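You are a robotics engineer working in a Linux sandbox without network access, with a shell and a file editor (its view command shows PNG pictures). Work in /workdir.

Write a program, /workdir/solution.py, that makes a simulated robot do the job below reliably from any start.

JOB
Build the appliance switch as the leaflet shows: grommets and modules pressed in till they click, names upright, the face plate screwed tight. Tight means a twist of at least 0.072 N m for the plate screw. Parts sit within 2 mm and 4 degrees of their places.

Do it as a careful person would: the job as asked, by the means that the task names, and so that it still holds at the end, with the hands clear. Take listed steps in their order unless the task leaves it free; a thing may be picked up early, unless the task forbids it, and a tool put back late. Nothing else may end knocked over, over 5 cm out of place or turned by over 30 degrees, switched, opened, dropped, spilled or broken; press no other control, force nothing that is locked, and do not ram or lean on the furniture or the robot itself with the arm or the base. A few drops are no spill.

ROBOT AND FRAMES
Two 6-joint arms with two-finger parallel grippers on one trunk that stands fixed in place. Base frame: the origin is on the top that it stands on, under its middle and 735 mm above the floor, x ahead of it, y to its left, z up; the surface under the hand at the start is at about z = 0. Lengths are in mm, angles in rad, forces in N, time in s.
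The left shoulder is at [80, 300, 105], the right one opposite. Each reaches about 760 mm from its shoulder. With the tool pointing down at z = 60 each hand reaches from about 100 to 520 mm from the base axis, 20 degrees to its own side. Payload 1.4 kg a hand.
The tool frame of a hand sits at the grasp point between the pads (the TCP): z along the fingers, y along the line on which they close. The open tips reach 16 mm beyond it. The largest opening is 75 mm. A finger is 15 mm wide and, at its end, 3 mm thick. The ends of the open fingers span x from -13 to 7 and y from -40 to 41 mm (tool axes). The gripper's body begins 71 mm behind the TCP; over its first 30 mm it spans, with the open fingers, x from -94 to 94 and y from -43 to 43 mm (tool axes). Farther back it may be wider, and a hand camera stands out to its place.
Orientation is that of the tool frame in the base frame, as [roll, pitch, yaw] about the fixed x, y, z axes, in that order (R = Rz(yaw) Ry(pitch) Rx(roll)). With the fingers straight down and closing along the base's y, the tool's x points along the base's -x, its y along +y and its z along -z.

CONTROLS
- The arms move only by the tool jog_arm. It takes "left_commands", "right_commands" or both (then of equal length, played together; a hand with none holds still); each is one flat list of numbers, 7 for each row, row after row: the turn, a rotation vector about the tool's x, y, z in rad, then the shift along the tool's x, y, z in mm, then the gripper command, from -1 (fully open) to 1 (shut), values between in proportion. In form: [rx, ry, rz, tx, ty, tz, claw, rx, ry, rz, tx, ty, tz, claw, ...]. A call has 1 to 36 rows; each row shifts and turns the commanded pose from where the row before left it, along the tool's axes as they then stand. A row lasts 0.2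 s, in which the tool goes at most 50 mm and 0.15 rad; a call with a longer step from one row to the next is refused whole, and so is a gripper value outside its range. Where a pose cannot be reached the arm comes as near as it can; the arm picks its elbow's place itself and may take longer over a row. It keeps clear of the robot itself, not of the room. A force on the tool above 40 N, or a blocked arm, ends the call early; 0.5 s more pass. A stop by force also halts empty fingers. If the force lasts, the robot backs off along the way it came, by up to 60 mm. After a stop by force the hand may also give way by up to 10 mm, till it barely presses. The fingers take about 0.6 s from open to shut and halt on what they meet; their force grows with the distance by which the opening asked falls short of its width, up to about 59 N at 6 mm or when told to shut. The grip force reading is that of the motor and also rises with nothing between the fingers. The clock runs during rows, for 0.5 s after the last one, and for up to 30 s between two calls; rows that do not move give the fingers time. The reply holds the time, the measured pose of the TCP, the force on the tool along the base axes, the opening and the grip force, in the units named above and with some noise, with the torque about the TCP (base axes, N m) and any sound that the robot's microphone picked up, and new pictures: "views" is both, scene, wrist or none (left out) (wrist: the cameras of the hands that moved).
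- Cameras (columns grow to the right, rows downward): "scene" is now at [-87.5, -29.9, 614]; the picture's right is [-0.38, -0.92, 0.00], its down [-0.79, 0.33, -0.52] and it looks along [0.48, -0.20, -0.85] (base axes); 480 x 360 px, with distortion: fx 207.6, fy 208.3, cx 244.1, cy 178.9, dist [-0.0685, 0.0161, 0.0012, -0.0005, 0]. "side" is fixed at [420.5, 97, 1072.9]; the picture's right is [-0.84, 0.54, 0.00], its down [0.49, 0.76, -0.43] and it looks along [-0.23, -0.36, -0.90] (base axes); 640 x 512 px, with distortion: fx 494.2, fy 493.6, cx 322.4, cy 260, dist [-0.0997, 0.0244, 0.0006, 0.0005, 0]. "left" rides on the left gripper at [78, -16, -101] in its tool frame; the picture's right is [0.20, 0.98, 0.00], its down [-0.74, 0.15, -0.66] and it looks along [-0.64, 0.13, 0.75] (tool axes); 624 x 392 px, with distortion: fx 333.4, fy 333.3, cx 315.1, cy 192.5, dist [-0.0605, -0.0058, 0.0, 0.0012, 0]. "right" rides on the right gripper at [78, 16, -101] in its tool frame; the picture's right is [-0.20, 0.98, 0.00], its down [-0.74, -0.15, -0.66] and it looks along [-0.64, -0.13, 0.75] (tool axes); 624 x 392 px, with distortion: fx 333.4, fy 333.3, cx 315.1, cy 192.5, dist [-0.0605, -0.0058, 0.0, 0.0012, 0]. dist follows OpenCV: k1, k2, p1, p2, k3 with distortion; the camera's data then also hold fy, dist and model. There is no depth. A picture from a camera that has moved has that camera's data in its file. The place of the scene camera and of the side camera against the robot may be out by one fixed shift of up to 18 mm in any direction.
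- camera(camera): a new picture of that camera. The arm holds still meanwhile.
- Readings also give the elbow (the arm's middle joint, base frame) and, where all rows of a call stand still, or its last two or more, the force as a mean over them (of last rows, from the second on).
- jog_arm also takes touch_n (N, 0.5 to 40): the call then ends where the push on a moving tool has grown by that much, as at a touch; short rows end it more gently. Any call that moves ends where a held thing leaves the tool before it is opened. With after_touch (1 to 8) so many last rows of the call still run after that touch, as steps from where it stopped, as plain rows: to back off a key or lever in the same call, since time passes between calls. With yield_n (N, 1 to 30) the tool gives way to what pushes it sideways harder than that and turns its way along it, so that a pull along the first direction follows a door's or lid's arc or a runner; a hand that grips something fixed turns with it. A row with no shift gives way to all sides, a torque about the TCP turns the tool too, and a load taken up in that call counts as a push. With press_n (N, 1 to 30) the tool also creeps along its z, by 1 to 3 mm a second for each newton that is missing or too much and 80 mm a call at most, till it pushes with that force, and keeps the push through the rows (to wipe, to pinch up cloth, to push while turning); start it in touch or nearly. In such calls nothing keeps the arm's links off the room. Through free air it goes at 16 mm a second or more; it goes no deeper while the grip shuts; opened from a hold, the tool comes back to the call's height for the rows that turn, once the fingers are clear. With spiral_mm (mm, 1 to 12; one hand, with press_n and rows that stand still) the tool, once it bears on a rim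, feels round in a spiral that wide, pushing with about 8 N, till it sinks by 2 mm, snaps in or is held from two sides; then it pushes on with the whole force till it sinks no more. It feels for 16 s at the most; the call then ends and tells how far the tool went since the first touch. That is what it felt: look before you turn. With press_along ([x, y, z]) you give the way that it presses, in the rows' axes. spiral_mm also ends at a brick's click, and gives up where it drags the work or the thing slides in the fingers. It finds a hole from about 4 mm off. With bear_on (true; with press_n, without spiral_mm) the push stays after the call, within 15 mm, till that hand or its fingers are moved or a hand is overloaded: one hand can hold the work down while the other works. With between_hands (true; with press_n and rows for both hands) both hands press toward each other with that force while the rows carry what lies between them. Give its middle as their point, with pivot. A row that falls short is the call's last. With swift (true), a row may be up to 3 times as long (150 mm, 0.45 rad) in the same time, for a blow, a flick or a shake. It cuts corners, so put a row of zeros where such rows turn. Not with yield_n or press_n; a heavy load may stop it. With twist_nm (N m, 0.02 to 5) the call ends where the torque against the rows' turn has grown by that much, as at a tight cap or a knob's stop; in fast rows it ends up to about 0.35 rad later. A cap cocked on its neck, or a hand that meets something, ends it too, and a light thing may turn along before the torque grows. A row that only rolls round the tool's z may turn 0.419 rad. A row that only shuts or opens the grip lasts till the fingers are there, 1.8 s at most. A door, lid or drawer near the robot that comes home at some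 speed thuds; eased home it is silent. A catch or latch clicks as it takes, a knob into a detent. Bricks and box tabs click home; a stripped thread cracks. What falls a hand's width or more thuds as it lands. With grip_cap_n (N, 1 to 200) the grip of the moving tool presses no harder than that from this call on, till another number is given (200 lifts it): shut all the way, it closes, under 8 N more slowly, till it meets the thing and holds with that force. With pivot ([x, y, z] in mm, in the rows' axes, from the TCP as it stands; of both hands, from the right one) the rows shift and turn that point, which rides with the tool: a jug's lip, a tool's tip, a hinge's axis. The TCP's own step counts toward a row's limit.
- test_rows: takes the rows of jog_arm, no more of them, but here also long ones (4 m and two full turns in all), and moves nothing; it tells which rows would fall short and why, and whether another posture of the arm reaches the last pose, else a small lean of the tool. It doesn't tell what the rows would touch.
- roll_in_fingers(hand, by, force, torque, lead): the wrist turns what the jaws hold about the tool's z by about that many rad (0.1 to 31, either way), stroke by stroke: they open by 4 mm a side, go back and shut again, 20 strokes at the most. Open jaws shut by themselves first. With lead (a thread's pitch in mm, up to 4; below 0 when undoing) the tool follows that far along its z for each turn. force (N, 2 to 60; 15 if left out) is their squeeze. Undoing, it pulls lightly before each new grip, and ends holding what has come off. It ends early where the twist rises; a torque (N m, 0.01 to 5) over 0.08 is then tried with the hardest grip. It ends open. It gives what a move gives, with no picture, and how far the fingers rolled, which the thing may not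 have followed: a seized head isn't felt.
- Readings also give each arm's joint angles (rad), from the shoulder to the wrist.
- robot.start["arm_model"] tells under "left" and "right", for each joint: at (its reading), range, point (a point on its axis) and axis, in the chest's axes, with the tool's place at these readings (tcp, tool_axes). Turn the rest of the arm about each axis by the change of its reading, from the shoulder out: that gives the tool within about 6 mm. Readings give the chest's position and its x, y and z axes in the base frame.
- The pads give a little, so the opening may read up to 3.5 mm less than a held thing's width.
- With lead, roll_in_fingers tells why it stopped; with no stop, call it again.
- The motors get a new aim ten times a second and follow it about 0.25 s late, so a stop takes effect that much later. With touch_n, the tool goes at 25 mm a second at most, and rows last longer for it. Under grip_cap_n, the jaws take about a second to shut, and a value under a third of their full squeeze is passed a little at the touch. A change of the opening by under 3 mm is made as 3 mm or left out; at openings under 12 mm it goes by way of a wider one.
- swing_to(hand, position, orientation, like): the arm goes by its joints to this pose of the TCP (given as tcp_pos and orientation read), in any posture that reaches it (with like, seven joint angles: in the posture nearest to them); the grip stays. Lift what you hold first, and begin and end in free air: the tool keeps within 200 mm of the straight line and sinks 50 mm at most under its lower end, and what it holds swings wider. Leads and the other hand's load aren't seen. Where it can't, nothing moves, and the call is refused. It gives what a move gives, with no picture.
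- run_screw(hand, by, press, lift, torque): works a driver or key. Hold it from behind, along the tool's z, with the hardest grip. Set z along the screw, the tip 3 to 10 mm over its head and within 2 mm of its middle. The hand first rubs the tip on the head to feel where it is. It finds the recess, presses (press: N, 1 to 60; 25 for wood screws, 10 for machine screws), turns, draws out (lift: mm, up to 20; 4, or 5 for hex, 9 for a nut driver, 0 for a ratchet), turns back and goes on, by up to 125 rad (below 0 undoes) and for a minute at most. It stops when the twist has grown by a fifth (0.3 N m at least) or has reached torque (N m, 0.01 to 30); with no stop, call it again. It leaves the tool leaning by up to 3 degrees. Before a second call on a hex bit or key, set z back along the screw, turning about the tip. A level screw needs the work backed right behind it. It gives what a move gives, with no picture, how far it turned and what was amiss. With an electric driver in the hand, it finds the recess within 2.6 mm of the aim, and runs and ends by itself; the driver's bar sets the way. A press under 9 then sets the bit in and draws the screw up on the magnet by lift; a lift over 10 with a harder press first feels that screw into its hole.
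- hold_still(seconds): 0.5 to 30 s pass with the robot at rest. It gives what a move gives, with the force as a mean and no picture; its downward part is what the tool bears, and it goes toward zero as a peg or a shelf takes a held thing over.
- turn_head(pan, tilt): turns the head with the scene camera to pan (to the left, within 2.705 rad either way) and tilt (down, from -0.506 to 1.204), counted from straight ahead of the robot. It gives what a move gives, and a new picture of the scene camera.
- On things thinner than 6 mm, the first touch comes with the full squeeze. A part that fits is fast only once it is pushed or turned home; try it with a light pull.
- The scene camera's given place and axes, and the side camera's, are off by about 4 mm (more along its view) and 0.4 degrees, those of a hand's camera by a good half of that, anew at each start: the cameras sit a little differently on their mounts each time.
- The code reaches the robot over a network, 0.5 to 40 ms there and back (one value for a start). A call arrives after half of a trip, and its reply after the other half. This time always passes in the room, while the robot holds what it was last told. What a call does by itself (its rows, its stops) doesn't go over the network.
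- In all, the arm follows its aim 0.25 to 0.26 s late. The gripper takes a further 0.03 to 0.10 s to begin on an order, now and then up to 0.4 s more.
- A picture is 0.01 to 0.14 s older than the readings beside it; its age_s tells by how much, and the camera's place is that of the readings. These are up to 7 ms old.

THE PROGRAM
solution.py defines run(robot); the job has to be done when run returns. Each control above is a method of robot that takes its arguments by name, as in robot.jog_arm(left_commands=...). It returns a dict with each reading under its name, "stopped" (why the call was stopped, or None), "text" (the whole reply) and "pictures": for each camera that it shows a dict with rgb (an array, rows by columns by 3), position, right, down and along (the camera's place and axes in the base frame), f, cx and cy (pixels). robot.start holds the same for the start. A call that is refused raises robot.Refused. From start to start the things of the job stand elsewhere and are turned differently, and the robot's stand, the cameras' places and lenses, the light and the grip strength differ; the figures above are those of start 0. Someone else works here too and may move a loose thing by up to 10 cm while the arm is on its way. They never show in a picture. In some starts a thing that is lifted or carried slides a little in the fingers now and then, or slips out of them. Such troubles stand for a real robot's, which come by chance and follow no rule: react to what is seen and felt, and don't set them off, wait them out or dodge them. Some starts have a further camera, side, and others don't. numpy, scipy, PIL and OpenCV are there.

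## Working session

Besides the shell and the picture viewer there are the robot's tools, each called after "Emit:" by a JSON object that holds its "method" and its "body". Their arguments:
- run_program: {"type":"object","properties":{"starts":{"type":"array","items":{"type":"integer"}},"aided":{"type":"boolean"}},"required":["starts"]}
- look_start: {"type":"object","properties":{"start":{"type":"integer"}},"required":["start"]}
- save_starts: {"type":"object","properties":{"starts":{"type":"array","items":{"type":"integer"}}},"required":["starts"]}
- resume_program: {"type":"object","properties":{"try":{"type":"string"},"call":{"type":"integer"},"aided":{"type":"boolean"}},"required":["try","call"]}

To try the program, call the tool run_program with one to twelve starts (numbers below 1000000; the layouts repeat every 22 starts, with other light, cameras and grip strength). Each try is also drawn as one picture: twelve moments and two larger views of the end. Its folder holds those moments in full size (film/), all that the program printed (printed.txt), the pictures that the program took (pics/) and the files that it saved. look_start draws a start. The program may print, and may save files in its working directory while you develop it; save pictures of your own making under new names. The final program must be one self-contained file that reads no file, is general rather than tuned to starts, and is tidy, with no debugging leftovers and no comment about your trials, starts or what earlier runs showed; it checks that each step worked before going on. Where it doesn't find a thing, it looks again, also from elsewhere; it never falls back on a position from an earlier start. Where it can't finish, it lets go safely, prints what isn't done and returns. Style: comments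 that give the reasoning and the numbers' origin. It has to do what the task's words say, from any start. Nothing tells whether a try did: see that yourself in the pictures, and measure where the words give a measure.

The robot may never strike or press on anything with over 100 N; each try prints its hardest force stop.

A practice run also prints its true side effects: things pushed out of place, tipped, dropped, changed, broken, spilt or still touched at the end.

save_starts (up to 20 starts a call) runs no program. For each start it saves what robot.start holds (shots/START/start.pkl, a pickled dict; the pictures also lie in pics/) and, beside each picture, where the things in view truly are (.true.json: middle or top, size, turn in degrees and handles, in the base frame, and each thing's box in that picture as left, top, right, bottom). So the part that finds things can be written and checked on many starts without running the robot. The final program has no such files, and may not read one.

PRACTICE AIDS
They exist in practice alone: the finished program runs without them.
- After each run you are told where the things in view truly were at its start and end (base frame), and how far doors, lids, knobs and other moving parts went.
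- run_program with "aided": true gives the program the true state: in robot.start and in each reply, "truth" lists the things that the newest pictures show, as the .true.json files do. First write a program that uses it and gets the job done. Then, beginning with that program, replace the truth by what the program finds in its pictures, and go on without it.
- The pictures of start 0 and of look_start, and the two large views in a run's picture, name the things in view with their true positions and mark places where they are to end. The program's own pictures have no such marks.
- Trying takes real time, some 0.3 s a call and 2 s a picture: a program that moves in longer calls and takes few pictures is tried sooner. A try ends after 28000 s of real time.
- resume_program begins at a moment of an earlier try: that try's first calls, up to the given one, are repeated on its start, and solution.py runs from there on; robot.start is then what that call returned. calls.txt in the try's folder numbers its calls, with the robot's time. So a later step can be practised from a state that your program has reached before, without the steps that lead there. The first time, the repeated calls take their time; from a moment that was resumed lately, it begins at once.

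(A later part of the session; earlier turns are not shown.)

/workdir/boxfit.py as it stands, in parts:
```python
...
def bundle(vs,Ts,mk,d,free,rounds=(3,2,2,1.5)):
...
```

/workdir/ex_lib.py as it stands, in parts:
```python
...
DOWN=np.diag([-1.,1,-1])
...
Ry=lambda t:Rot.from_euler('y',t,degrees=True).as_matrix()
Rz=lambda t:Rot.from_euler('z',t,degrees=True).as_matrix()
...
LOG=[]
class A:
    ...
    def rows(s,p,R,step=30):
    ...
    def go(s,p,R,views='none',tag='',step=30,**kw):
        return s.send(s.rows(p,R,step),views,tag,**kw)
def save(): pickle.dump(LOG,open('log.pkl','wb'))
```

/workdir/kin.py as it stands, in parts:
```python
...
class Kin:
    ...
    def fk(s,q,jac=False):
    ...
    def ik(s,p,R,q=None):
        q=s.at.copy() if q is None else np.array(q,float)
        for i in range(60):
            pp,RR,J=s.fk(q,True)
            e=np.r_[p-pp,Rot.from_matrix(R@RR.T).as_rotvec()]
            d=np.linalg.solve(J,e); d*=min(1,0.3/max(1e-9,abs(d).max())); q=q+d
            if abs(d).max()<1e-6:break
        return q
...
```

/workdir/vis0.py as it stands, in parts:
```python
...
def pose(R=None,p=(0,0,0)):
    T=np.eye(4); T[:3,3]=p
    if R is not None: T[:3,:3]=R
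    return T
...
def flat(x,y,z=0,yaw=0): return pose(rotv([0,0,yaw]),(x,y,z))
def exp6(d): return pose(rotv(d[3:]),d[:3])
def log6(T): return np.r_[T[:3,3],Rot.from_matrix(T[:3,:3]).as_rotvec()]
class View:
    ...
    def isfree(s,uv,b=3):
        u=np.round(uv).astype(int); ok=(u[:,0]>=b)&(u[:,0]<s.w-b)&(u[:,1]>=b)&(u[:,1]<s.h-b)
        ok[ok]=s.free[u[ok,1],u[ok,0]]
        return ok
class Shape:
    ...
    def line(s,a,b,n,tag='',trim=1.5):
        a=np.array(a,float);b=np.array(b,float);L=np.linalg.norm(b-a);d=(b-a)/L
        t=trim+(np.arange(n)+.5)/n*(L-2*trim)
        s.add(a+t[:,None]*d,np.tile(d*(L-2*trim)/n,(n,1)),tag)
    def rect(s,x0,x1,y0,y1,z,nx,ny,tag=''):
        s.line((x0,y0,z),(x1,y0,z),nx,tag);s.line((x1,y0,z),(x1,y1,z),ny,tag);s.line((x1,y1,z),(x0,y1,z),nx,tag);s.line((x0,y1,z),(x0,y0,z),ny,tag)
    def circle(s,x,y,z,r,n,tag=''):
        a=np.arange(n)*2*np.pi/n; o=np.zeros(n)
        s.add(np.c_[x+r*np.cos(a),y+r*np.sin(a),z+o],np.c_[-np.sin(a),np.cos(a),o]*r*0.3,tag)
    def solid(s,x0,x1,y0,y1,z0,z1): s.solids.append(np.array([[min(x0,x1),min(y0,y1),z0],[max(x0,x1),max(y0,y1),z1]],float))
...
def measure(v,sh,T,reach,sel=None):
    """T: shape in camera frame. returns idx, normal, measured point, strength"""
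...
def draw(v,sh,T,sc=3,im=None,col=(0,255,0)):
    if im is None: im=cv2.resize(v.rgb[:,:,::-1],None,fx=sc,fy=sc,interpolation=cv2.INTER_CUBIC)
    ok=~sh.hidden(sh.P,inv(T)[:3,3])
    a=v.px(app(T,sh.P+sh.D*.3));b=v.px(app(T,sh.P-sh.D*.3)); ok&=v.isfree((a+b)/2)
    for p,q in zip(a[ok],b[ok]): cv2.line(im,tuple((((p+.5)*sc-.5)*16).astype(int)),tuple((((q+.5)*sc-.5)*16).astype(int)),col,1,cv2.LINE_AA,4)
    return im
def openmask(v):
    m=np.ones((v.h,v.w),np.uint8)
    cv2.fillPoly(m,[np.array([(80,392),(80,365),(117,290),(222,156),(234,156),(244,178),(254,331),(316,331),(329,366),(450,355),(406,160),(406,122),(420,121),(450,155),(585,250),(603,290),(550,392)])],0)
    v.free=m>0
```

View /workdir/v/a.png

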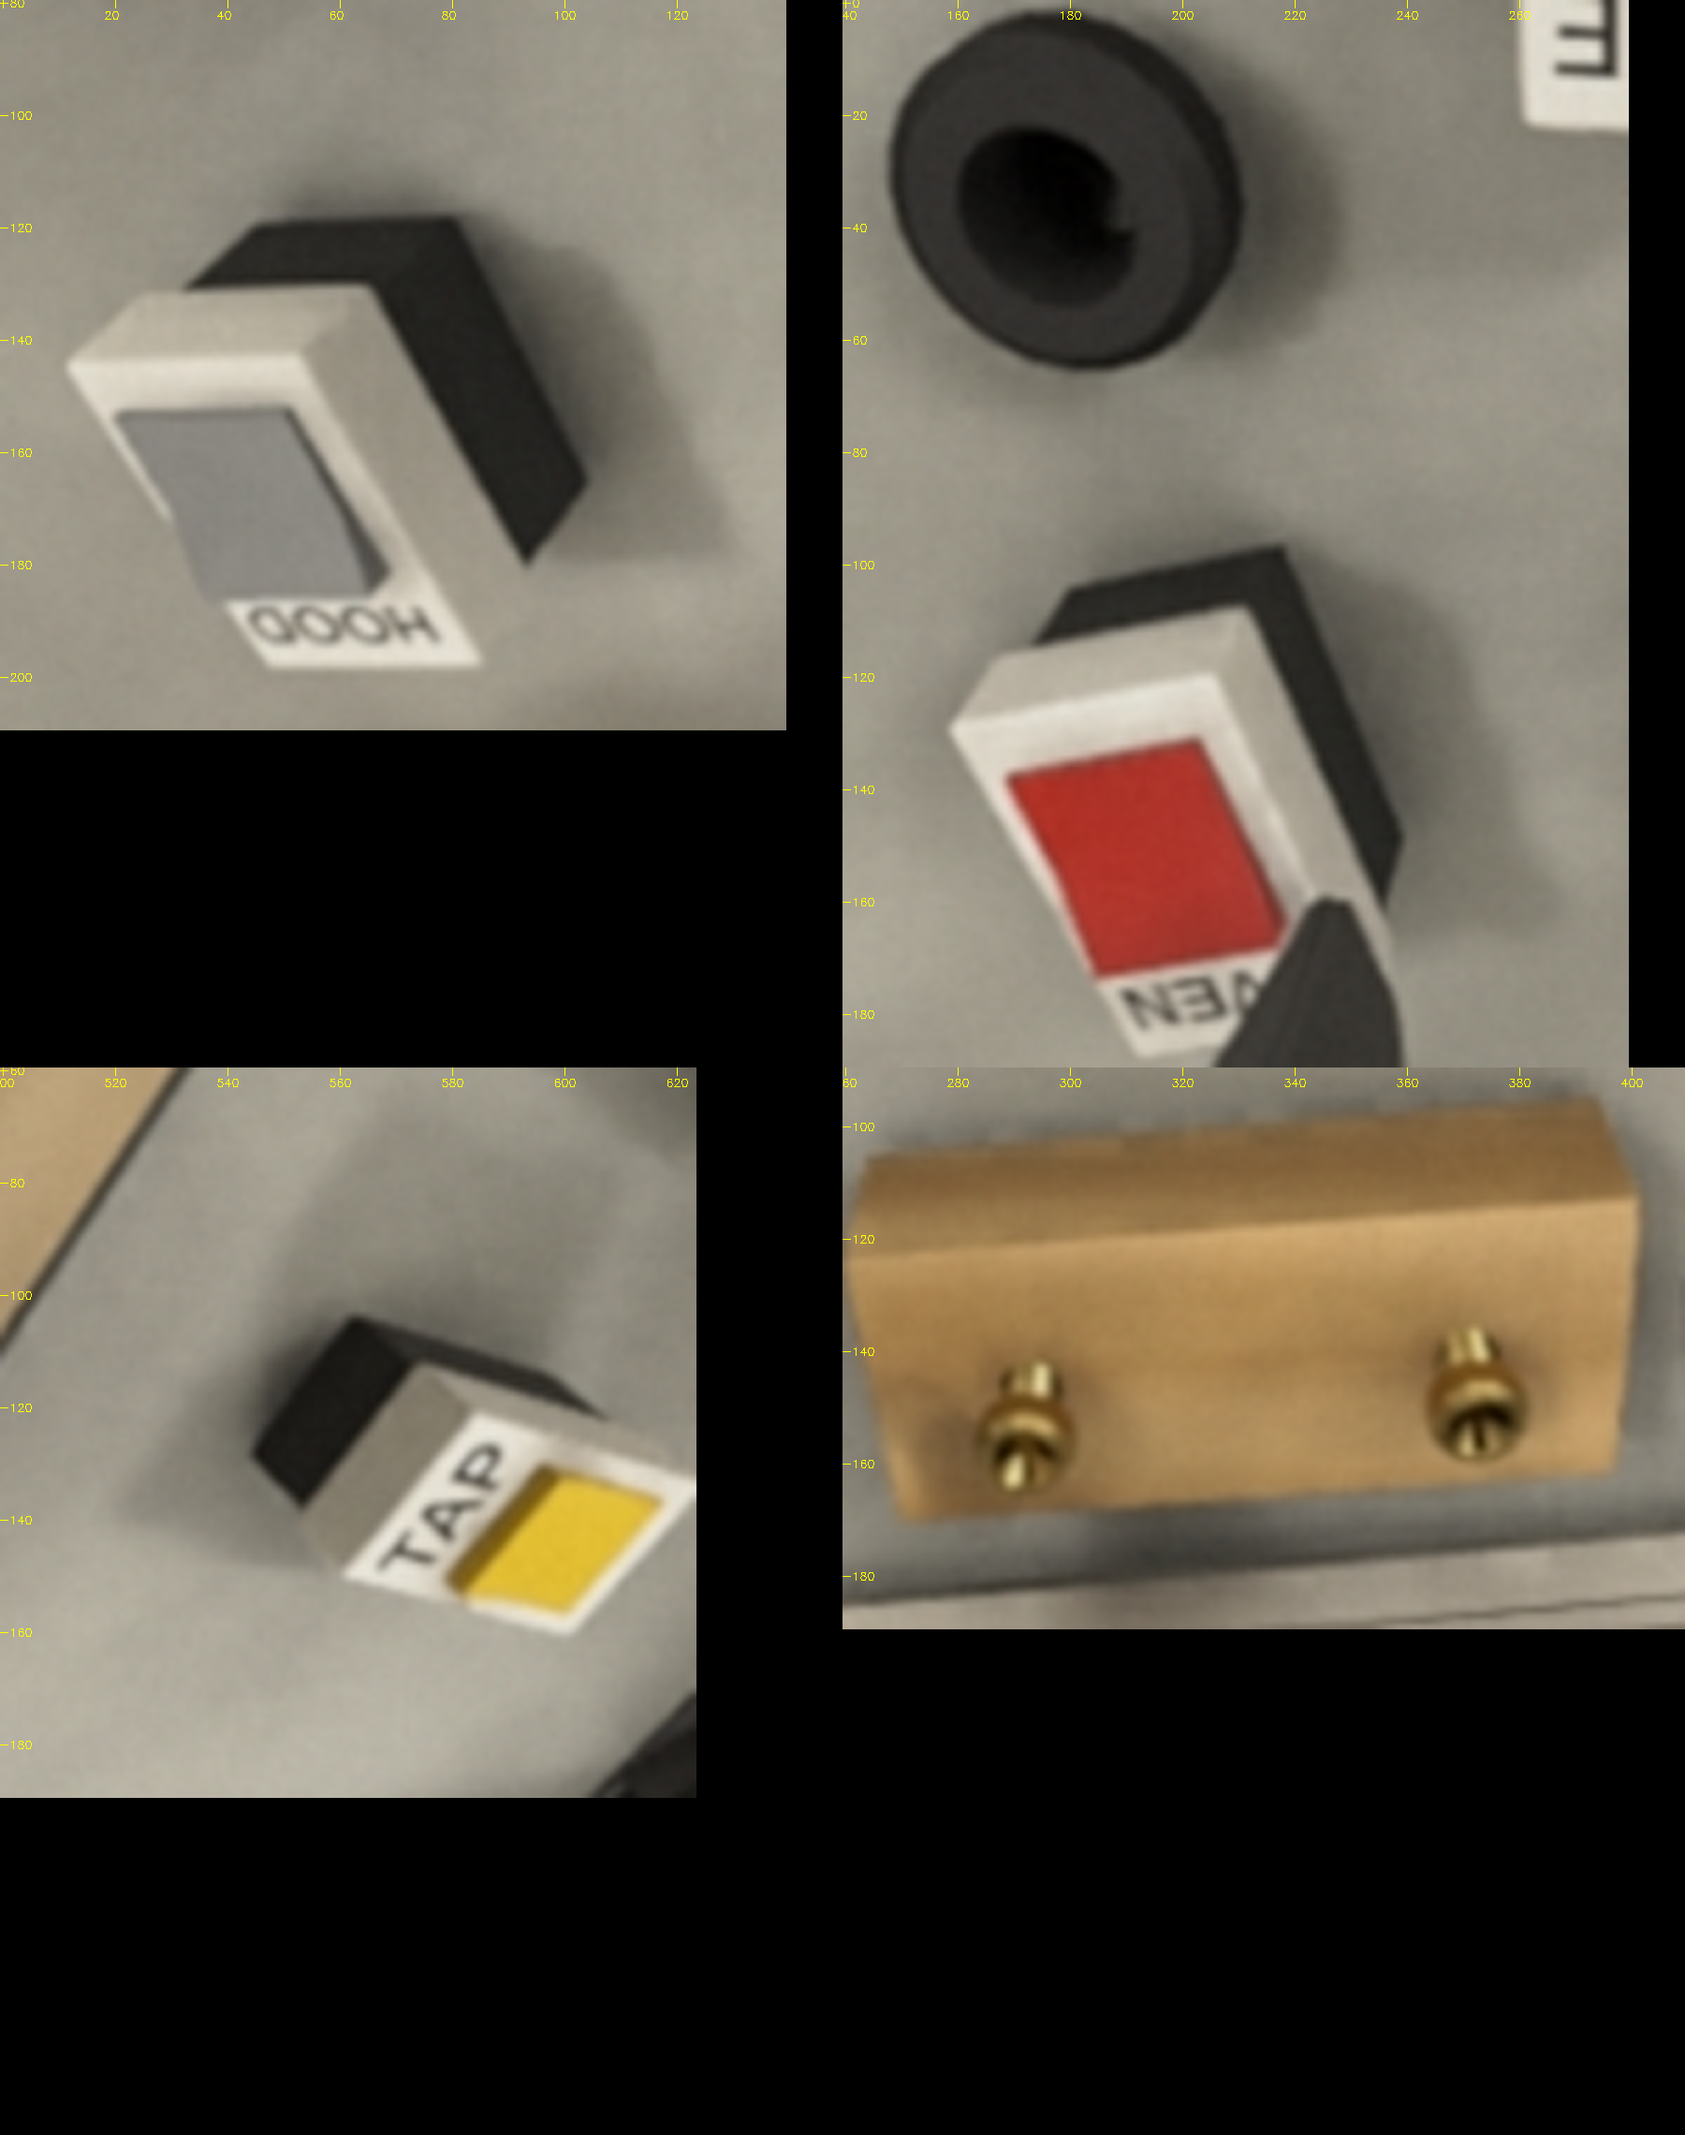

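```bash
cd /workdir; cat > an3.py <<'E'
from an1 import *
import json
st=pickle.load(open('shots/0/start.pkl','rb')); k=Kin(st); x,M0=pickle.load(open('cal0.pkl','rb'))
L=pickle.load(open('runs/005_start0/log.pkl','rb'))
truth=json.load(open('shots/0/pics/000_scene.true.json'))['things']
def views():
    for n,d in enumerate(L):
        if d['pics'] and d['tag'] in('box','parts'):
            v=View(d['pics']['right'],1.0); openmask(v)
            q=k.ik(np.array(d['right_tcp_pos']),Rot.from_euler('xyz',d['right_orientation']).as_matrix(),np.array(d['right_joint angles'])[[0,1,3,4,5,6]])
            p,R=k.fk(q+x[:6]); v.T=pose(R,p)@M0@exp6(x[6:12]); v.n=n; yield v
V=list(views())
def collect(name,sh,minn,maxd):
    vs=[];Ts=[]
    for t in truth:
        if name not in t['name']: continue
        W=flat(t['centre'][0],t['centre'][1],t['foot_top_z'][0],np.radians(t['yaw']+90))
        for v in V:
            T=inv(v.T)@W; X=app(T,sh.P)
            if (X[:,2]<20).any() or v.isfree(v.px(X)).mean()<minn or np.linalg.norm(T[:3,3])>maxd: continue
            T,i,r=fit(v,sh,T,(5,4,3,2)); e=log6(inv(W)@v.T@T)
            if np.linalg.norm(e[:3])<6 and np.linalg.norm(e[3:])<.12: vs.append(v);Ts.append(T)
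    print(name,len(vs)); return vs,Ts
def sheet(vs,Ts,sh,fn,sc,size,cols,rows):
    ims=[]
    for v,T in list(zip(vs,Ts))[::max(1,len(vs)//(cols*rows))][:cols*rows]:
        im=draw(v,sh,T,sc); c=v.px(app(T,sh.P)).mean(0)*sc; ims.append(cv2.getRectSubPix(im,size,(round(c[0]),round(c[1]))))
    while len(ims)<cols*rows: ims.append(ims[0]*0)
    cv2.imwrite(fn,np.vstack([np.hstack(ims[r*cols:r*cols+cols]) for r in range(rows)]))
def module(d):
    g=type('o',(),d); s=Shape()
    s.rect(-19,19,-g.wy,g.wy,g.z2,6,4,'top'); s.rect(-19,19,-g.wy,g.wy,g.z1,6,4,'low'); s.rect(-g.bx,g.bx,-g.by,g.by,0,6,4,'foot')
    for a in(-1,1):
        for b in(-1,1): s.line((a*g.bx,b*g.by,0),(a*g.bx,b*g.by,g.z1),3,'vert'); s.line((a*19,b*g.wy,g.z1),(a*19,b*g.wy,g.z2),2,'vert2')
        s.line((g.r0,a*g.ry,g.rz0),(g.r1,a*g.ry,g.rz1),4,'rock')
    s.line((g.r0,-g.ry,g.rz0),(g.r0,g.ry,g.rz0),3,'rock'); s.line((g.r1,-g.ry,g.rz1),(g.r1,g.ry,g.rz1),3,'rock')
    s.solid(-19,19,-g.wy,g.wy,g.z1,g.z2); s.solid(-g.bx,g.bx,-g.by,g.by,0,g.z1); s.solid(-3,g.r1,-g.ry,g.ry,g.z2,g.z2+1.5)
    return s
def yoke(d):
    g=type('o',(),d); s=Shape()
    for z in(0,g.t):
        s.rect(-24,24,-g.L,g.L,z,6,16,'out')
        for j in(-1.5,-.5,.5,1.5): s.rect(-g.wx,g.wx,j*g.p-g.wy,j*g.p+g.wy,z,5,3,'win')
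    for a in(-1,1):
        s.circle(0,a*g.hy,g.t,g.hr,8,'hole'); s.solid(a*g.wx,a*24,-g.L,g.L,0,g.t); s.solid(-24,24,a*(1.5*g.p+g.wy),a*g.L,0,g.t)
    for j in(-1,0,1): s.solid(-24,24,(j-.5)*g.p+g.wy,(j+.5)*g.p-g.wy,0,g.t)
    return s
def plate(d):
    g=type('o',(),d); s=Shape()
    for z in(0,g.t):
        s.rect(-73,73,-g.L,g.L,z,16,16,'out')
        for a in(-1,1): s.rect(a*g.x0,a*g.x1,-g.wy,g.wy,z,5,12,'win')
    for a in(-1,1):
        s.circle(0,a*g.hy,g.t,g.hr,8,'hole'); s.solid(a*g.x1,a*73,-g.L,g.L,0,g.t); s.solid(-73,73,a*g.wy,a*g.L,0,g.t)
    s.solid(-g.x0,g.x0,-73,73,0,g.t)
    return s
if __name__=='__main__':
    for name,mk,d,minn,maxd,sc,size,cr in [('module',module,dict(wy=12,z2=31,z1=20,bx=16,by=10,r0=-13.5,r1=7,ry=8,rz0=31.5,rz1=35),.95,260,4,(400,400),(4,1)),('yoke',yoke,dict(t=8,L=65.5,wx=16.5,wy=10.7,p=25.5,hy=60.3,hr=2.5),.7,230,2.5,(800,500),(2,1)),('plate',plate,dict(t=8,L=73,x0=12,x1=52,wy=52,hy=60.3,hr=2.4),.6,260,2,(800,500),(2,1))]:
        vs,Ts=collect(name,mk(d),minn,maxd); d,Ts=bundle(vs,Ts,mk,d,list(d),(4,3,3,2,2,1.5)); sheet(vs,Ts,mk(d),f'v/{name}.png',sc,size,*cr)
    cv2.imwrite('v/a.png',np.vstack([cv2.imread(f'v/{n}.png') for n in('module','yoke','plate')]))
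E
python3 an3.py
```

```text
module 2
{'wy': 12.2, 'z2': 27.59, 'z1': 15.99, 'bx': 17.05, 'by': 10.94, 'r0': -14.41, 'r1': 6.65, 'ry': 8.87, 'rz0': 29.1, 'rz1': 31.25}
{'vert': (14, 0.13), 'rock': (28, 0.12), 'foot': (15, 0.05), 'low': (20, 0.06), 'vert2': (9, 0.28), 'top': (40, 0.07)}
yoke 3
{'t': 7.26, 'L': 65.61, 'wx': 17.32, 'wy': 10.58, 'p': 26.32, 'hy': 60.37, 'hr': 2.36}
{'out': (156, 0.09), 'win': (255, 0.19), 'hole': (27, 0.13)}
plate 4
{'t': 7.44, 'L': 73.05, 'x0': 12.21, 'x1': 51.8, 'wy': 53.48, 'hy': 60.34, 'hr': 2.73}
{'out': (251, 0.09), 'win': (368, 0.14), 'hole': (40, 0.16)}
```

View /workdir/v/a.png

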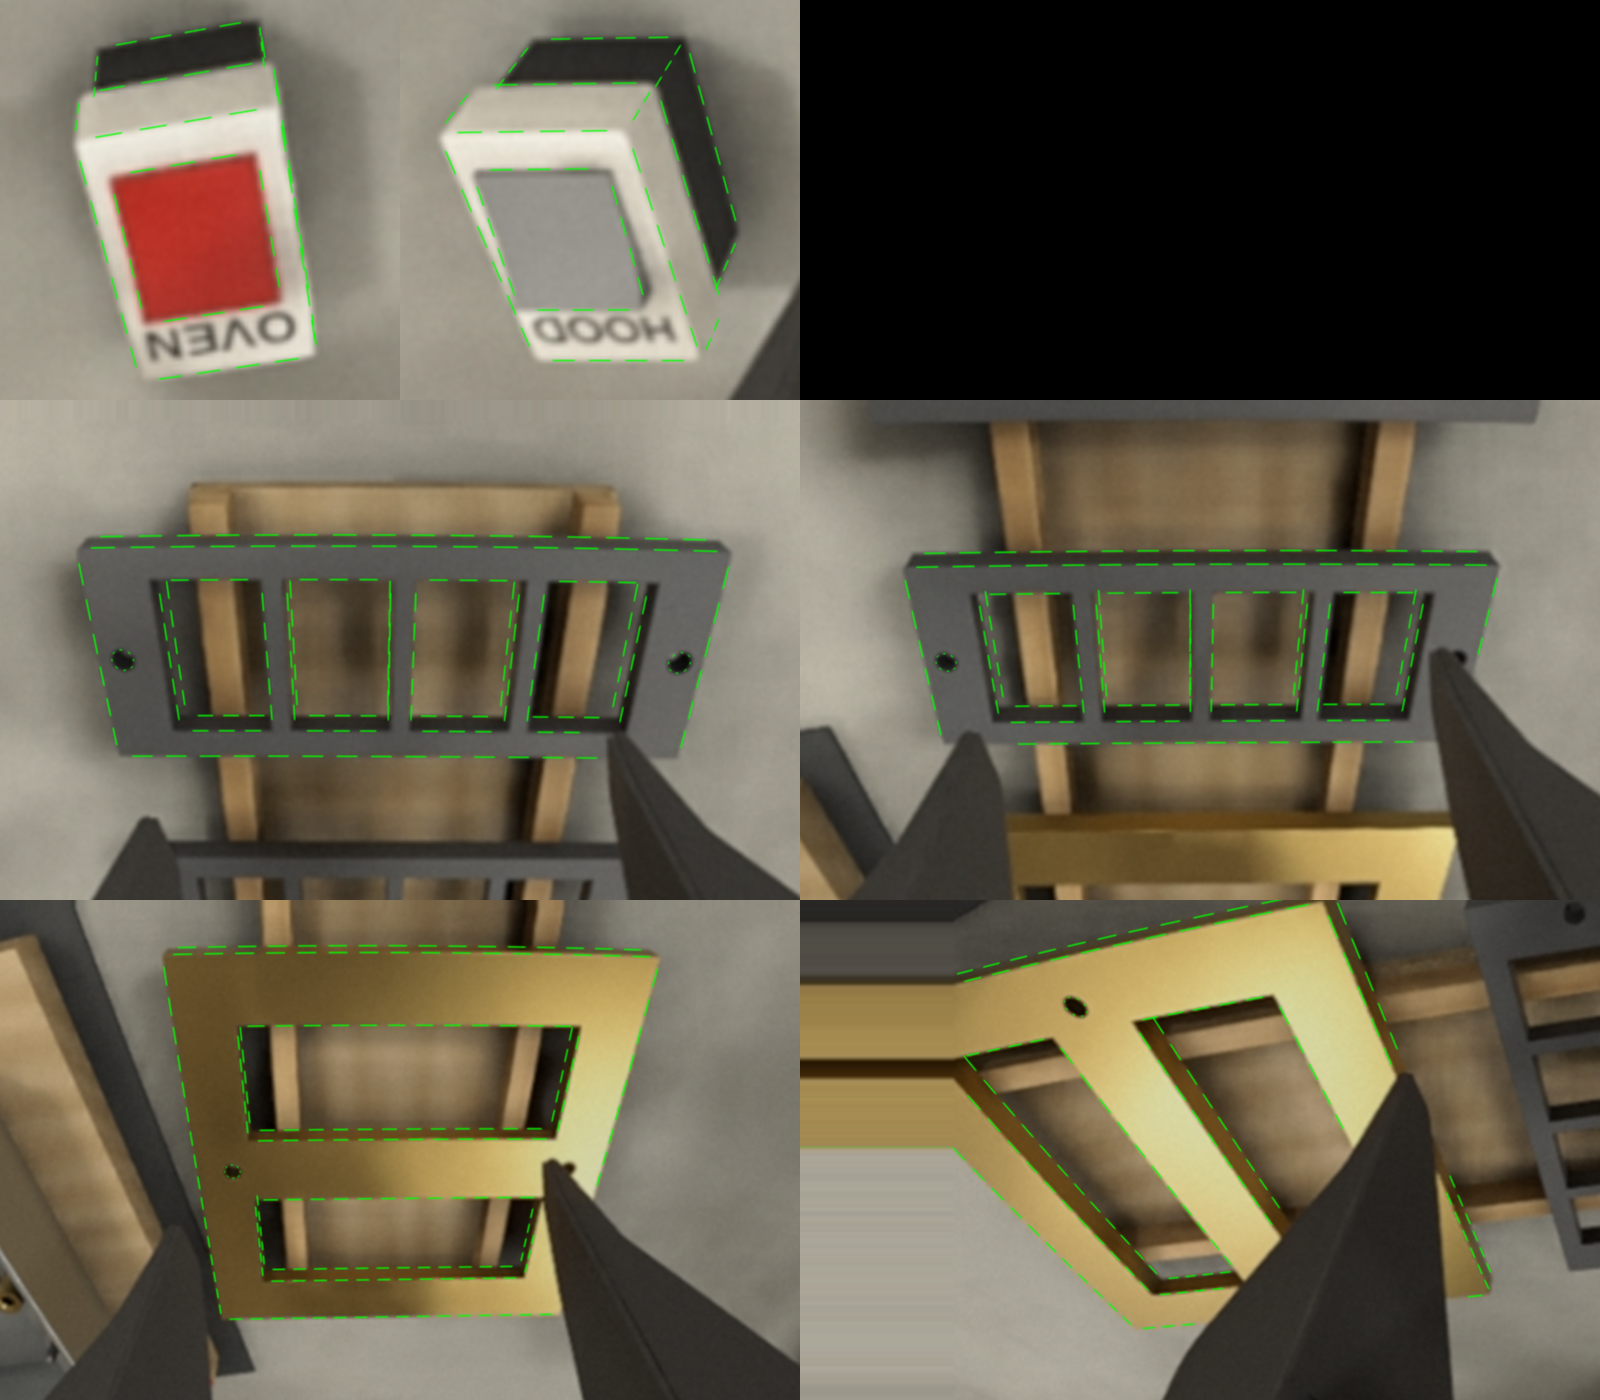

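```bash
cd /workdir; cat > an4.py <<'E'
from an3 import *
import an3
def collect2(name,sh,minn,maxd):
    vs=[];Ts=[]
    for t in truth:
        if name not in t['name']: continue
        W=flat(t['centre'][0],t['centre'][1],t['foot_top_z'][0],np.radians(t['yaw']+90))
        for v in V:
            T=inv(v.T)@W; X=app(T,sh.P)
            if (X[:,2]<20).any() or v.isfree(v.px(X)).mean()<minn or np.linalg.norm(T[:3,3])>maxd: continue
            for reach in(5,4,3,2,2):
                i,n,m,st=measure(v,sh,T,reach)
                for it in range(3):
                    f=lambda T:((v.px(app(T,sh.P[i]))-m)*n).sum(1); r=f(T)
                    J=np.array([(f(T@exp6(np.eye(6)[a]*1e-4))-r)/1e-4 for a in range(6)]).T; w=1/(1+(r/(.15*reach))**2)
                    T=T@exp6(-np.linalg.solve(J.T@(J*w[:,None])+np.diag([0,0,1,1e4,1e4,0]),J.T@(w*r)))
            if np.median(abs(r))<.3: vs.append(v);Ts.append(T)
    print(name,len(vs)); return vs,Ts
for name,mk,d,minn,maxd,sc,size,cr in [('module',module,dict(wy=12,z2=30,z1=18,bx=17,by=11,r0=-14.4,r1=6.6,ry=9,rz0=31,rz1=34.5),.9,330,4,(400,300),(4,2)),('yoke',yoke,dict(t=8,L=65.5,wx=17.3,wy=11.3,p=27,hy=60.3,hr=2.4),.5,230,2.5,(800,500),(2,1))]:
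    vs,Ts=collect2(name,mk(d),minn,maxd); d,Ts=bundle(vs,Ts,mk,d,list(d),(3,3,2,2,1.5)); sheet(vs,Ts,mk(d),f'v/{name}.png',sc,size,*cr)
cv2.imwrite('v/a.png',np.vstack([cv2.imread(f'v/{n}.png') for n in('module','yoke')]))
E
python3 an4.py
```

```text
module 5
{'wy': 12.26, 'z2': 28.15, 'z1': 16.37, 'bx': 17.01, 'by': 11.0, 'r0': -13.93, 'r1': 6.38, 'ry': 8.89, 'rz0': 28.84, 'rz1': 32.11}
{'vert2': (23, 0.3), 'foot': (41, 0.05), 'vert': (36, 0.1), 'rock': (68, 0.12), 'low': (47, 0.06), 'top': (98, 0.07)}
yoke 6
{'t': 7.31, 'L': 65.68, 'wx': 17.4, 'wy': 11.41, 'p': 27.1, 'hy': 60.47, 'hr': 2.43}
{'out': (256, 0.09), 'hole': (61, 0.15), 'win': (491, 0.1)}
```

View /workdir/v/a.png

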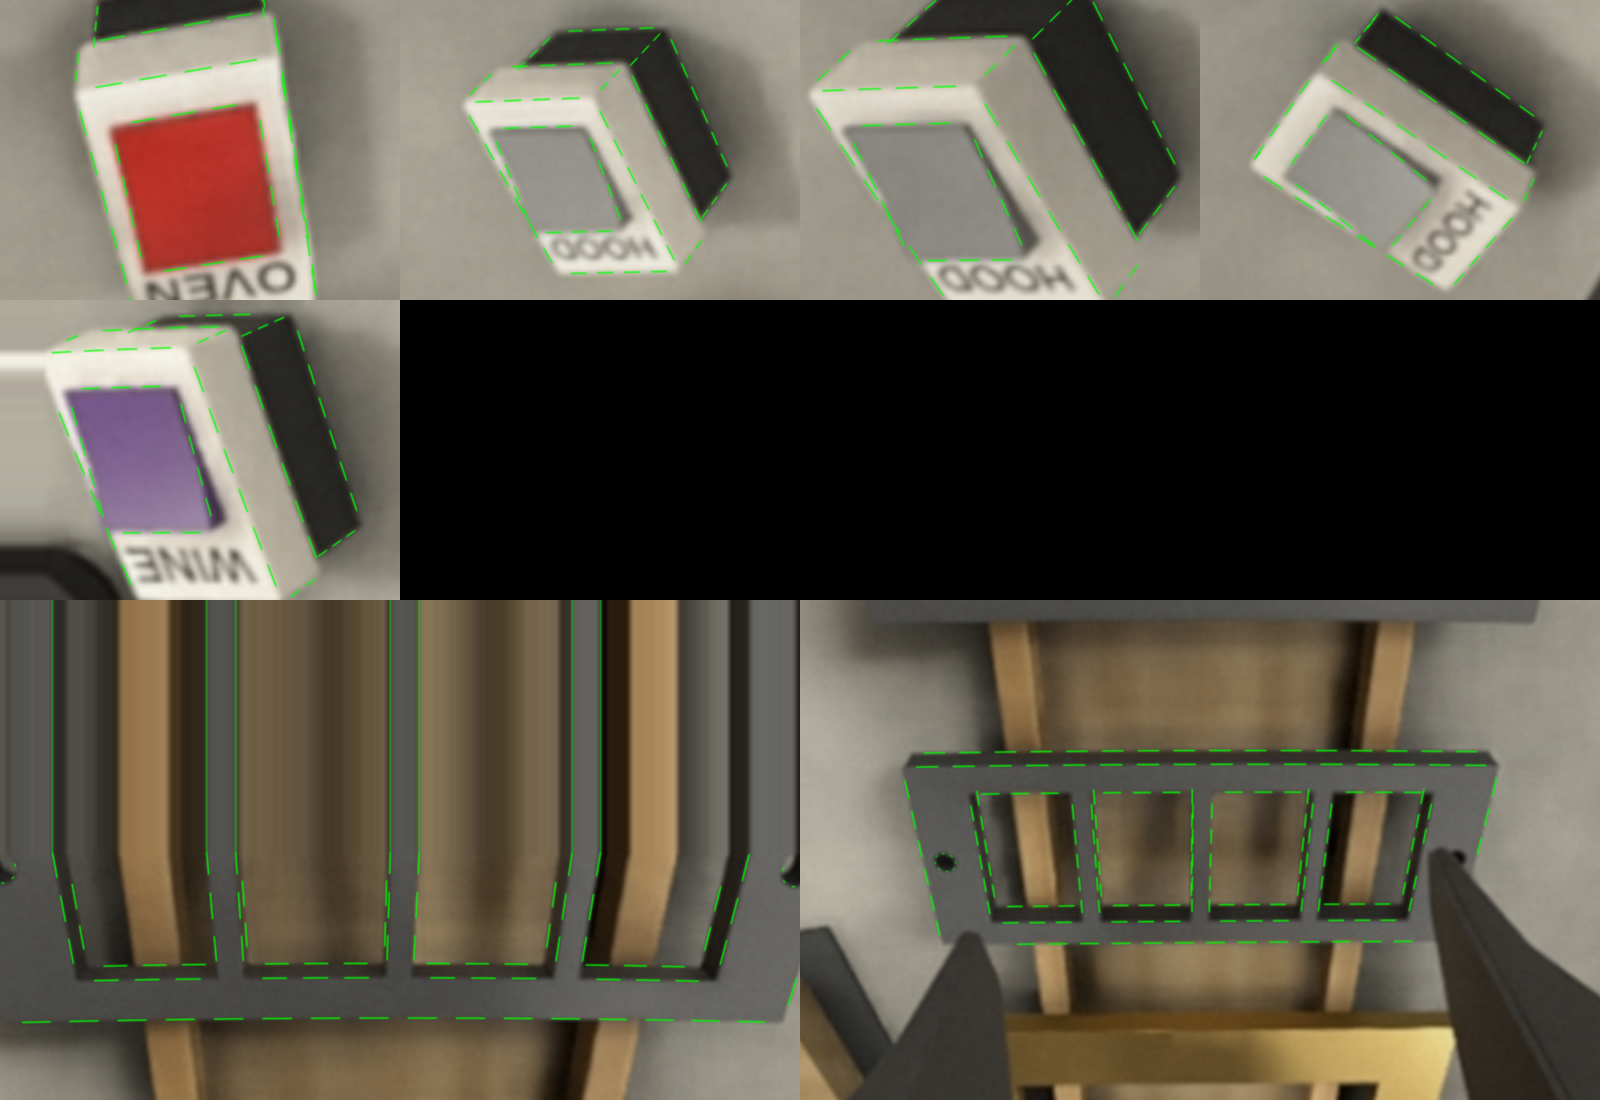

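```bash
cd /workdir; cat > ex2.py <<'E'
BAND=np.array([5,10,12,13,9,7])*1e-3
class B(A):
    lag=np.zeros(6)
    def qq(s): return s.k.ik(*s.pose(),s.q())
    def raw(s,rows,views='none',tag='',**kw):
        s.last=s.r.jog_arm(**{s.h+'_commands':rows},views=views,**kw); s.log(tag)
    def log(s,tag):
        d={k:v for k,v in s.last.items() if k not in('pictures',)}; d['cp']=s.cp; d['cR']=s.cR; d['tag']=tag; d['pics']=s.last.get('pictures',{}); LOG.append(d)
    def toq(s,qc,views='none',tag='',**kw):
        p,R=s.k.fk(qc); s.raw(s.rows(p,R),views,tag,**kw)
    def fine(s,p,R,n=5):
        qd=s.k.ik(np.array(p,float),R,s.q()); out=[]
        for it in range(n):
            q=s.qq(); qc=s.k.ik(s.cp,s.cR,q); e=qd-q
            move=abs(e)>0.0012
            d=np.where(move,e+np.sign(e)*BAND*.85-s.lag,0)
            d=np.where(move&(d*e<0.7*e*e),0.7*e,d)
            s.toq(qc+d,tag='fine')
            dq=s.qq()-q
            s.lag=np.where(abs(dq)>.002,np.sign(dq)*BAND,np.clip(s.lag+d-dq,-BAND,BAND))
            pp,RR=s.pose(); out.append(str((pp-p).round(1))+'%.2f'%np.degrees(np.linalg.norm(Rot.from_matrix(RR@R.T).as_rotvec())))
        print('fine',p,' '.join(out))
    def show(s,tag):
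        p,R=s.pose(); q=s.qq(); qc=s.k.ik(s.cp,s.cR,q)
        print(tag,'t',s.last['time'],'p',p,'cmd-p',s.cp-p,'rot',np.degrees(Rot.from_matrix(R@s.R0.T).as_rotvec()).round(1),'qc-q',((qc-q)*1000).round(0),'F',s.last['right_ft_force'],s.last['right_torque'],s.last['stopped'])
def run(robot):
    a=B(robot); R=Rz(-90)@DOWN; a.R0=R
    a.go([220,-520,160],DOWN)
    a.go([440,-300,150],Ry(-25)@DOWN)
    for c in(-1,-.6,-.3,0,.3,.6,.85,1):
        a.claw=c; a.raw(a.rows(a.cp,a.cR)+[0,0,0,0,0,0,c]*2,'wrist',tag='finger'); print(c,a.last['right_opening'],a.last['right_grip_force'])
    a.go([340,-300,140],R)
    for p in([340,-300,120],[342,-301,115],[341,-300,110],[380,-260,110],[380,-260,100],[380,-260,90],[320,-330,100],[320,-330,85],[325,-295,70],[325,-295,42]):
        a.fine(p,R)
    a.show('above')
    for i in range(12):
        a.raw(a.rows(a.cp+[0,0,-3],a.cR),'wrist' if i in(2,11) else 'none',tag='push'); a.show('push')
        if a.last['stopped']: break
    a.raw(a.rows(a.cp+[0,0,36],a.cR)); a.show('up')
    a.fine([325,-295,40],R)
    for f in(3,10,20,28):
        a.raw([0,0,0,0,0,0,1]*12,press_n=f,tag='press'); a.show('press %d'%f); print(a.last['text'].split('right_elbow')[1][:400])
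    a.raw([0,0,0,0,0,0,1]*2); a.show('still')
    a.raw([0,0,0,0,0,-20,1]); a.show('up')
    a.raw([0,0,0,0,0,-30,1]); a.show('up')
    for p in([330,-295,100],[332,-295,100],[332,-295,90]):
        a.last=robot.swing_to(hand='right',position=p,orientation=list(Rot.from_matrix(R).as_euler('xyz'))); a.cp=np.array(p,float);a.cR=R; a.show('swing')
    print(a.last['text'].split('right_elbow')[1][:400])
    save()
E
cat kin.py ex_lib.py ex2.py > solution.py
```

```text
(no output)
```

Emit:
{"method": "run_program", "body": {"starts": [0]}}

```text
start 0: the program ran to its end; ended at 85 s after 89 calls; force stops 0; side effects: none; picture: runs/006_start0/film.png
truly, at the start (base frame, mm): grid yoke middle [147.0, -56.0, 22.0], turned -100.0 degrees; grid yoke middle [224.0, -70.0, 22.0], turned -100.0 degrees; face plate middle [349.0, -92.0, 22.0], turned -100.0 degrees; cable grommet middle [335.0, -464.0, 8.0], turned -77.0 degrees; cable grommet middle [274.0, -518.0, 8.0], turned -63.0 degrees; oven switch module middle [326.0, -525.0, 17.0], turned -88.0 degrees; hob switch module middle [182.0, -574.0, 17.0], turned -104.0 degrees; hood switch module middle [322.0, -610.0, 17.0], turned -99.0 degrees; boiling tap switch module middle [181.0, -350.0, 17.0], turned -89.0 degrees; fridge switch module middle [234.0, -668.0, 17.0], turned -106.0 degrees; freezer switch module middle [253.0, -584.0, 17.0], turned -104.0 degrees; dishwasher switch module middle [178.0, -419.0, 17.0], turned -100.0 degrees; wine cooler switch module middle [255.0, -462.0, 17.0], turned -103.0 degrees; leg socket middle [356.0, 243.0, 28.0], turned -90.0 degrees; levelling foot middle [465.0, 243.0, 21.0], turned -90.0 degrees; socket block middle [310.0, 243.0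, 9.0], turned -90.0 degrees
truly, at the end (base frame, mm): grid yoke middle [147.0, -56.0, 22.0], turned -100.0 degrees; grid yoke middle [224.0, -70.0, 22.0], turned -100.0 degrees; face plate middle [349.0, -92.0, 22.0], turned -100.0 degrees; cable grommet middle [335.0, -464.0, 8.0], turned -77.0 degrees; cable grommet middle [274.0, -518.0, 8.0], turned -63.0 degrees; oven switch module middle [326.0, -525.0, 17.0], turned -88.0 degrees; hob switch module middle [182.0, -574.0, 17.0], turned -104.0 degrees; hood switch module middle [322.0, -610.0, 17.0], turned -99.0 degrees; boiling tap switch module middle [181.0, -350.0, 17.0], turned -89.0 degrees; fridge switch module middle [234.0, -668.0, 17.0], turned -106.0 degrees; freezer switch module middle [253.0, -584.0, 17.0], turned -104.0 degrees; dishwasher switch module middle [178.0, -419.0, 17.0], turned -100.0 degrees; wine cooler switch module middle [255.0, -462.0, 17.0], turned -103.0 degrees; plate screw middle [481.0, -446.0, 21.0], turned -94.0 degrees; plate screw middle [478.0, -485.0, 21.0], turned -94.0 degrees; switch back box middle [355.0, -295.0, 31.0], turned -90.0 degrees
665]
chest position: [0.0, 0.0, 104.9]
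chest axes: [[1.0, 0.0, 0.0001], [0.0, 1.0, -0.0001], [-0.0001, 0.0001, 1.0]]
head pan, tilt: [-0.391, 1.021]
press 10 t 74.1 p [ 326.7 -295.8   36.6] cmd-p [ 0.81 -1.28  9.96] rot [-0.1 -0.6 -0.4] qc-q [  1.  -9. -34.  46.   8.   8.] F [2.3, -0.4, 12.0] [-0.2, 0.22, -0.04] None
: [91.1, -305.2, 369.2]
right joints allow a turn about the tool's z of: [0.524, -3.665]
chest position: [0.0, 0.0, 104.9]
chest axes: [[1.0, 0.0, 0.0001], [0.0, 1.0, -0.0001], [-0.0001, 0.0001, 1.0]]
head pan, tilt: [-0.391, 1.021]
press 20 t 77.0 p [ 326.3 -295.5   36. ] cmd-p [ 1.21 -1.58 10.56] rot [-0.  -1.1 -0.4] qc-q [  2.  -0. -46.  58.  11.   9.] F [0.3, -0.8, 21.0] [-0.28, 0.22, -0.06] None
: [89.9, -303.8, 369.0]
right joints allow a turn about the tool's z of: [0.524, -3.665]
chest position: [0.0, 0.0, 104.9]
chest axes: [[1.0, 0.0, 0.0002], [0.0, 1.0, -0.0002], [-0.0002, 0.0002, 1.0]]
head pan, tilt: [-0.391, 1.021]
press 28 t 80.0 p [ 323.7 -294.7   31.8] cmd-p [ 3.81 -2.38 14.76] rot [ 1.  -0.8 -0.3] qc-q [ 11.  -5. -62.  72.  29.  20.] F [-1.9, -2.3, 28.3] [-0.3, 0.13, -0.09] None
: [91.0, -304.8, 369.0]
right joints allow a turn about the tool's z of: [0.524, -3.665]
chest position: [0.0, 0.0, 104.9]
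chest axes: [[1.0, 0.0, 0.0003], [0.0, 1.0, -0.0003], [-0.0003, 0.0003, 1.0]]
head pan, tilt: [-0.391, 1.021]
still t 80.9 p [ 323.7 -294.7   31.9] cmd-p [ 3.81 -2.38 14.66] rot [ 1.  -0.8 -0.4] qc-q [ 10.  -5. -62.  70.  28.  17.] F [-3.0, -2.5, 29.2] [-0.31, 0.19, -0.07] None
up t 81.6 p [ 325.9 -295.1   36.5] cmd-p [ 1.61 -1.98 10.06] rot [ 0.9 -1.6 -0.3] qc-q [ 11.   6. -54.  65.  29.  19.] F [-3.2, -1.7, 12.7] [-0.18, -0.04, 0.03] None
up t 82.3 p [ 320.5 -295.3   43.9] cmd-p [ 7.01 -1.78  2.66] rot [ 0.7  0.3 -0.6] qc-q [ 10.   8. -23.   0.  20.  14.] F [-1.1, -0.3, -3.3] [0.08, -0.14, -0.01] None
swing t 83.2 p [ 329.5 -294.    94.9] cmd-p [ 0.5 -1.   5.1] rot [ 0.7  0.4 -0.3] qc-q [  3.  -7. -16.  14.  11.  -1.] F [-1.1, -0.6, -4.1] [0.04, -0.14, 0.02] None
swing t 83.9 p [ 332.1 -294.4   97.3] cmd-p [-0.1 -0.6  2.7] rot [ 0.6 -0.1 -0.3] qc-q [  4.  -1. -12.  13.  10.  -1.] F [-2.6, -1.4, -2.2] [0.01, -0.06, 0.01] None
swing t 84.6 p [ 332.7 -294.3   93.5] cmd-p [-0.7 -0.7 -3.5] rot [ 0.6 -0.3 -0.3] qc-q [ 4.  4.  8. -8. 11. -1.] F [0.4, -1.4, 1.8] [0.07, 0.02, 0.0] None
: [83.9, -304.0, 369.1]
chest position: [0.0, 0.0, 104.9]
chest axes: [[1.0, 0.0, 0.0], [0.0, 1.0, 0.0], [0.0, 0.0, 1.0]]
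head pan, tilt: [-0.391, 1.021]
```

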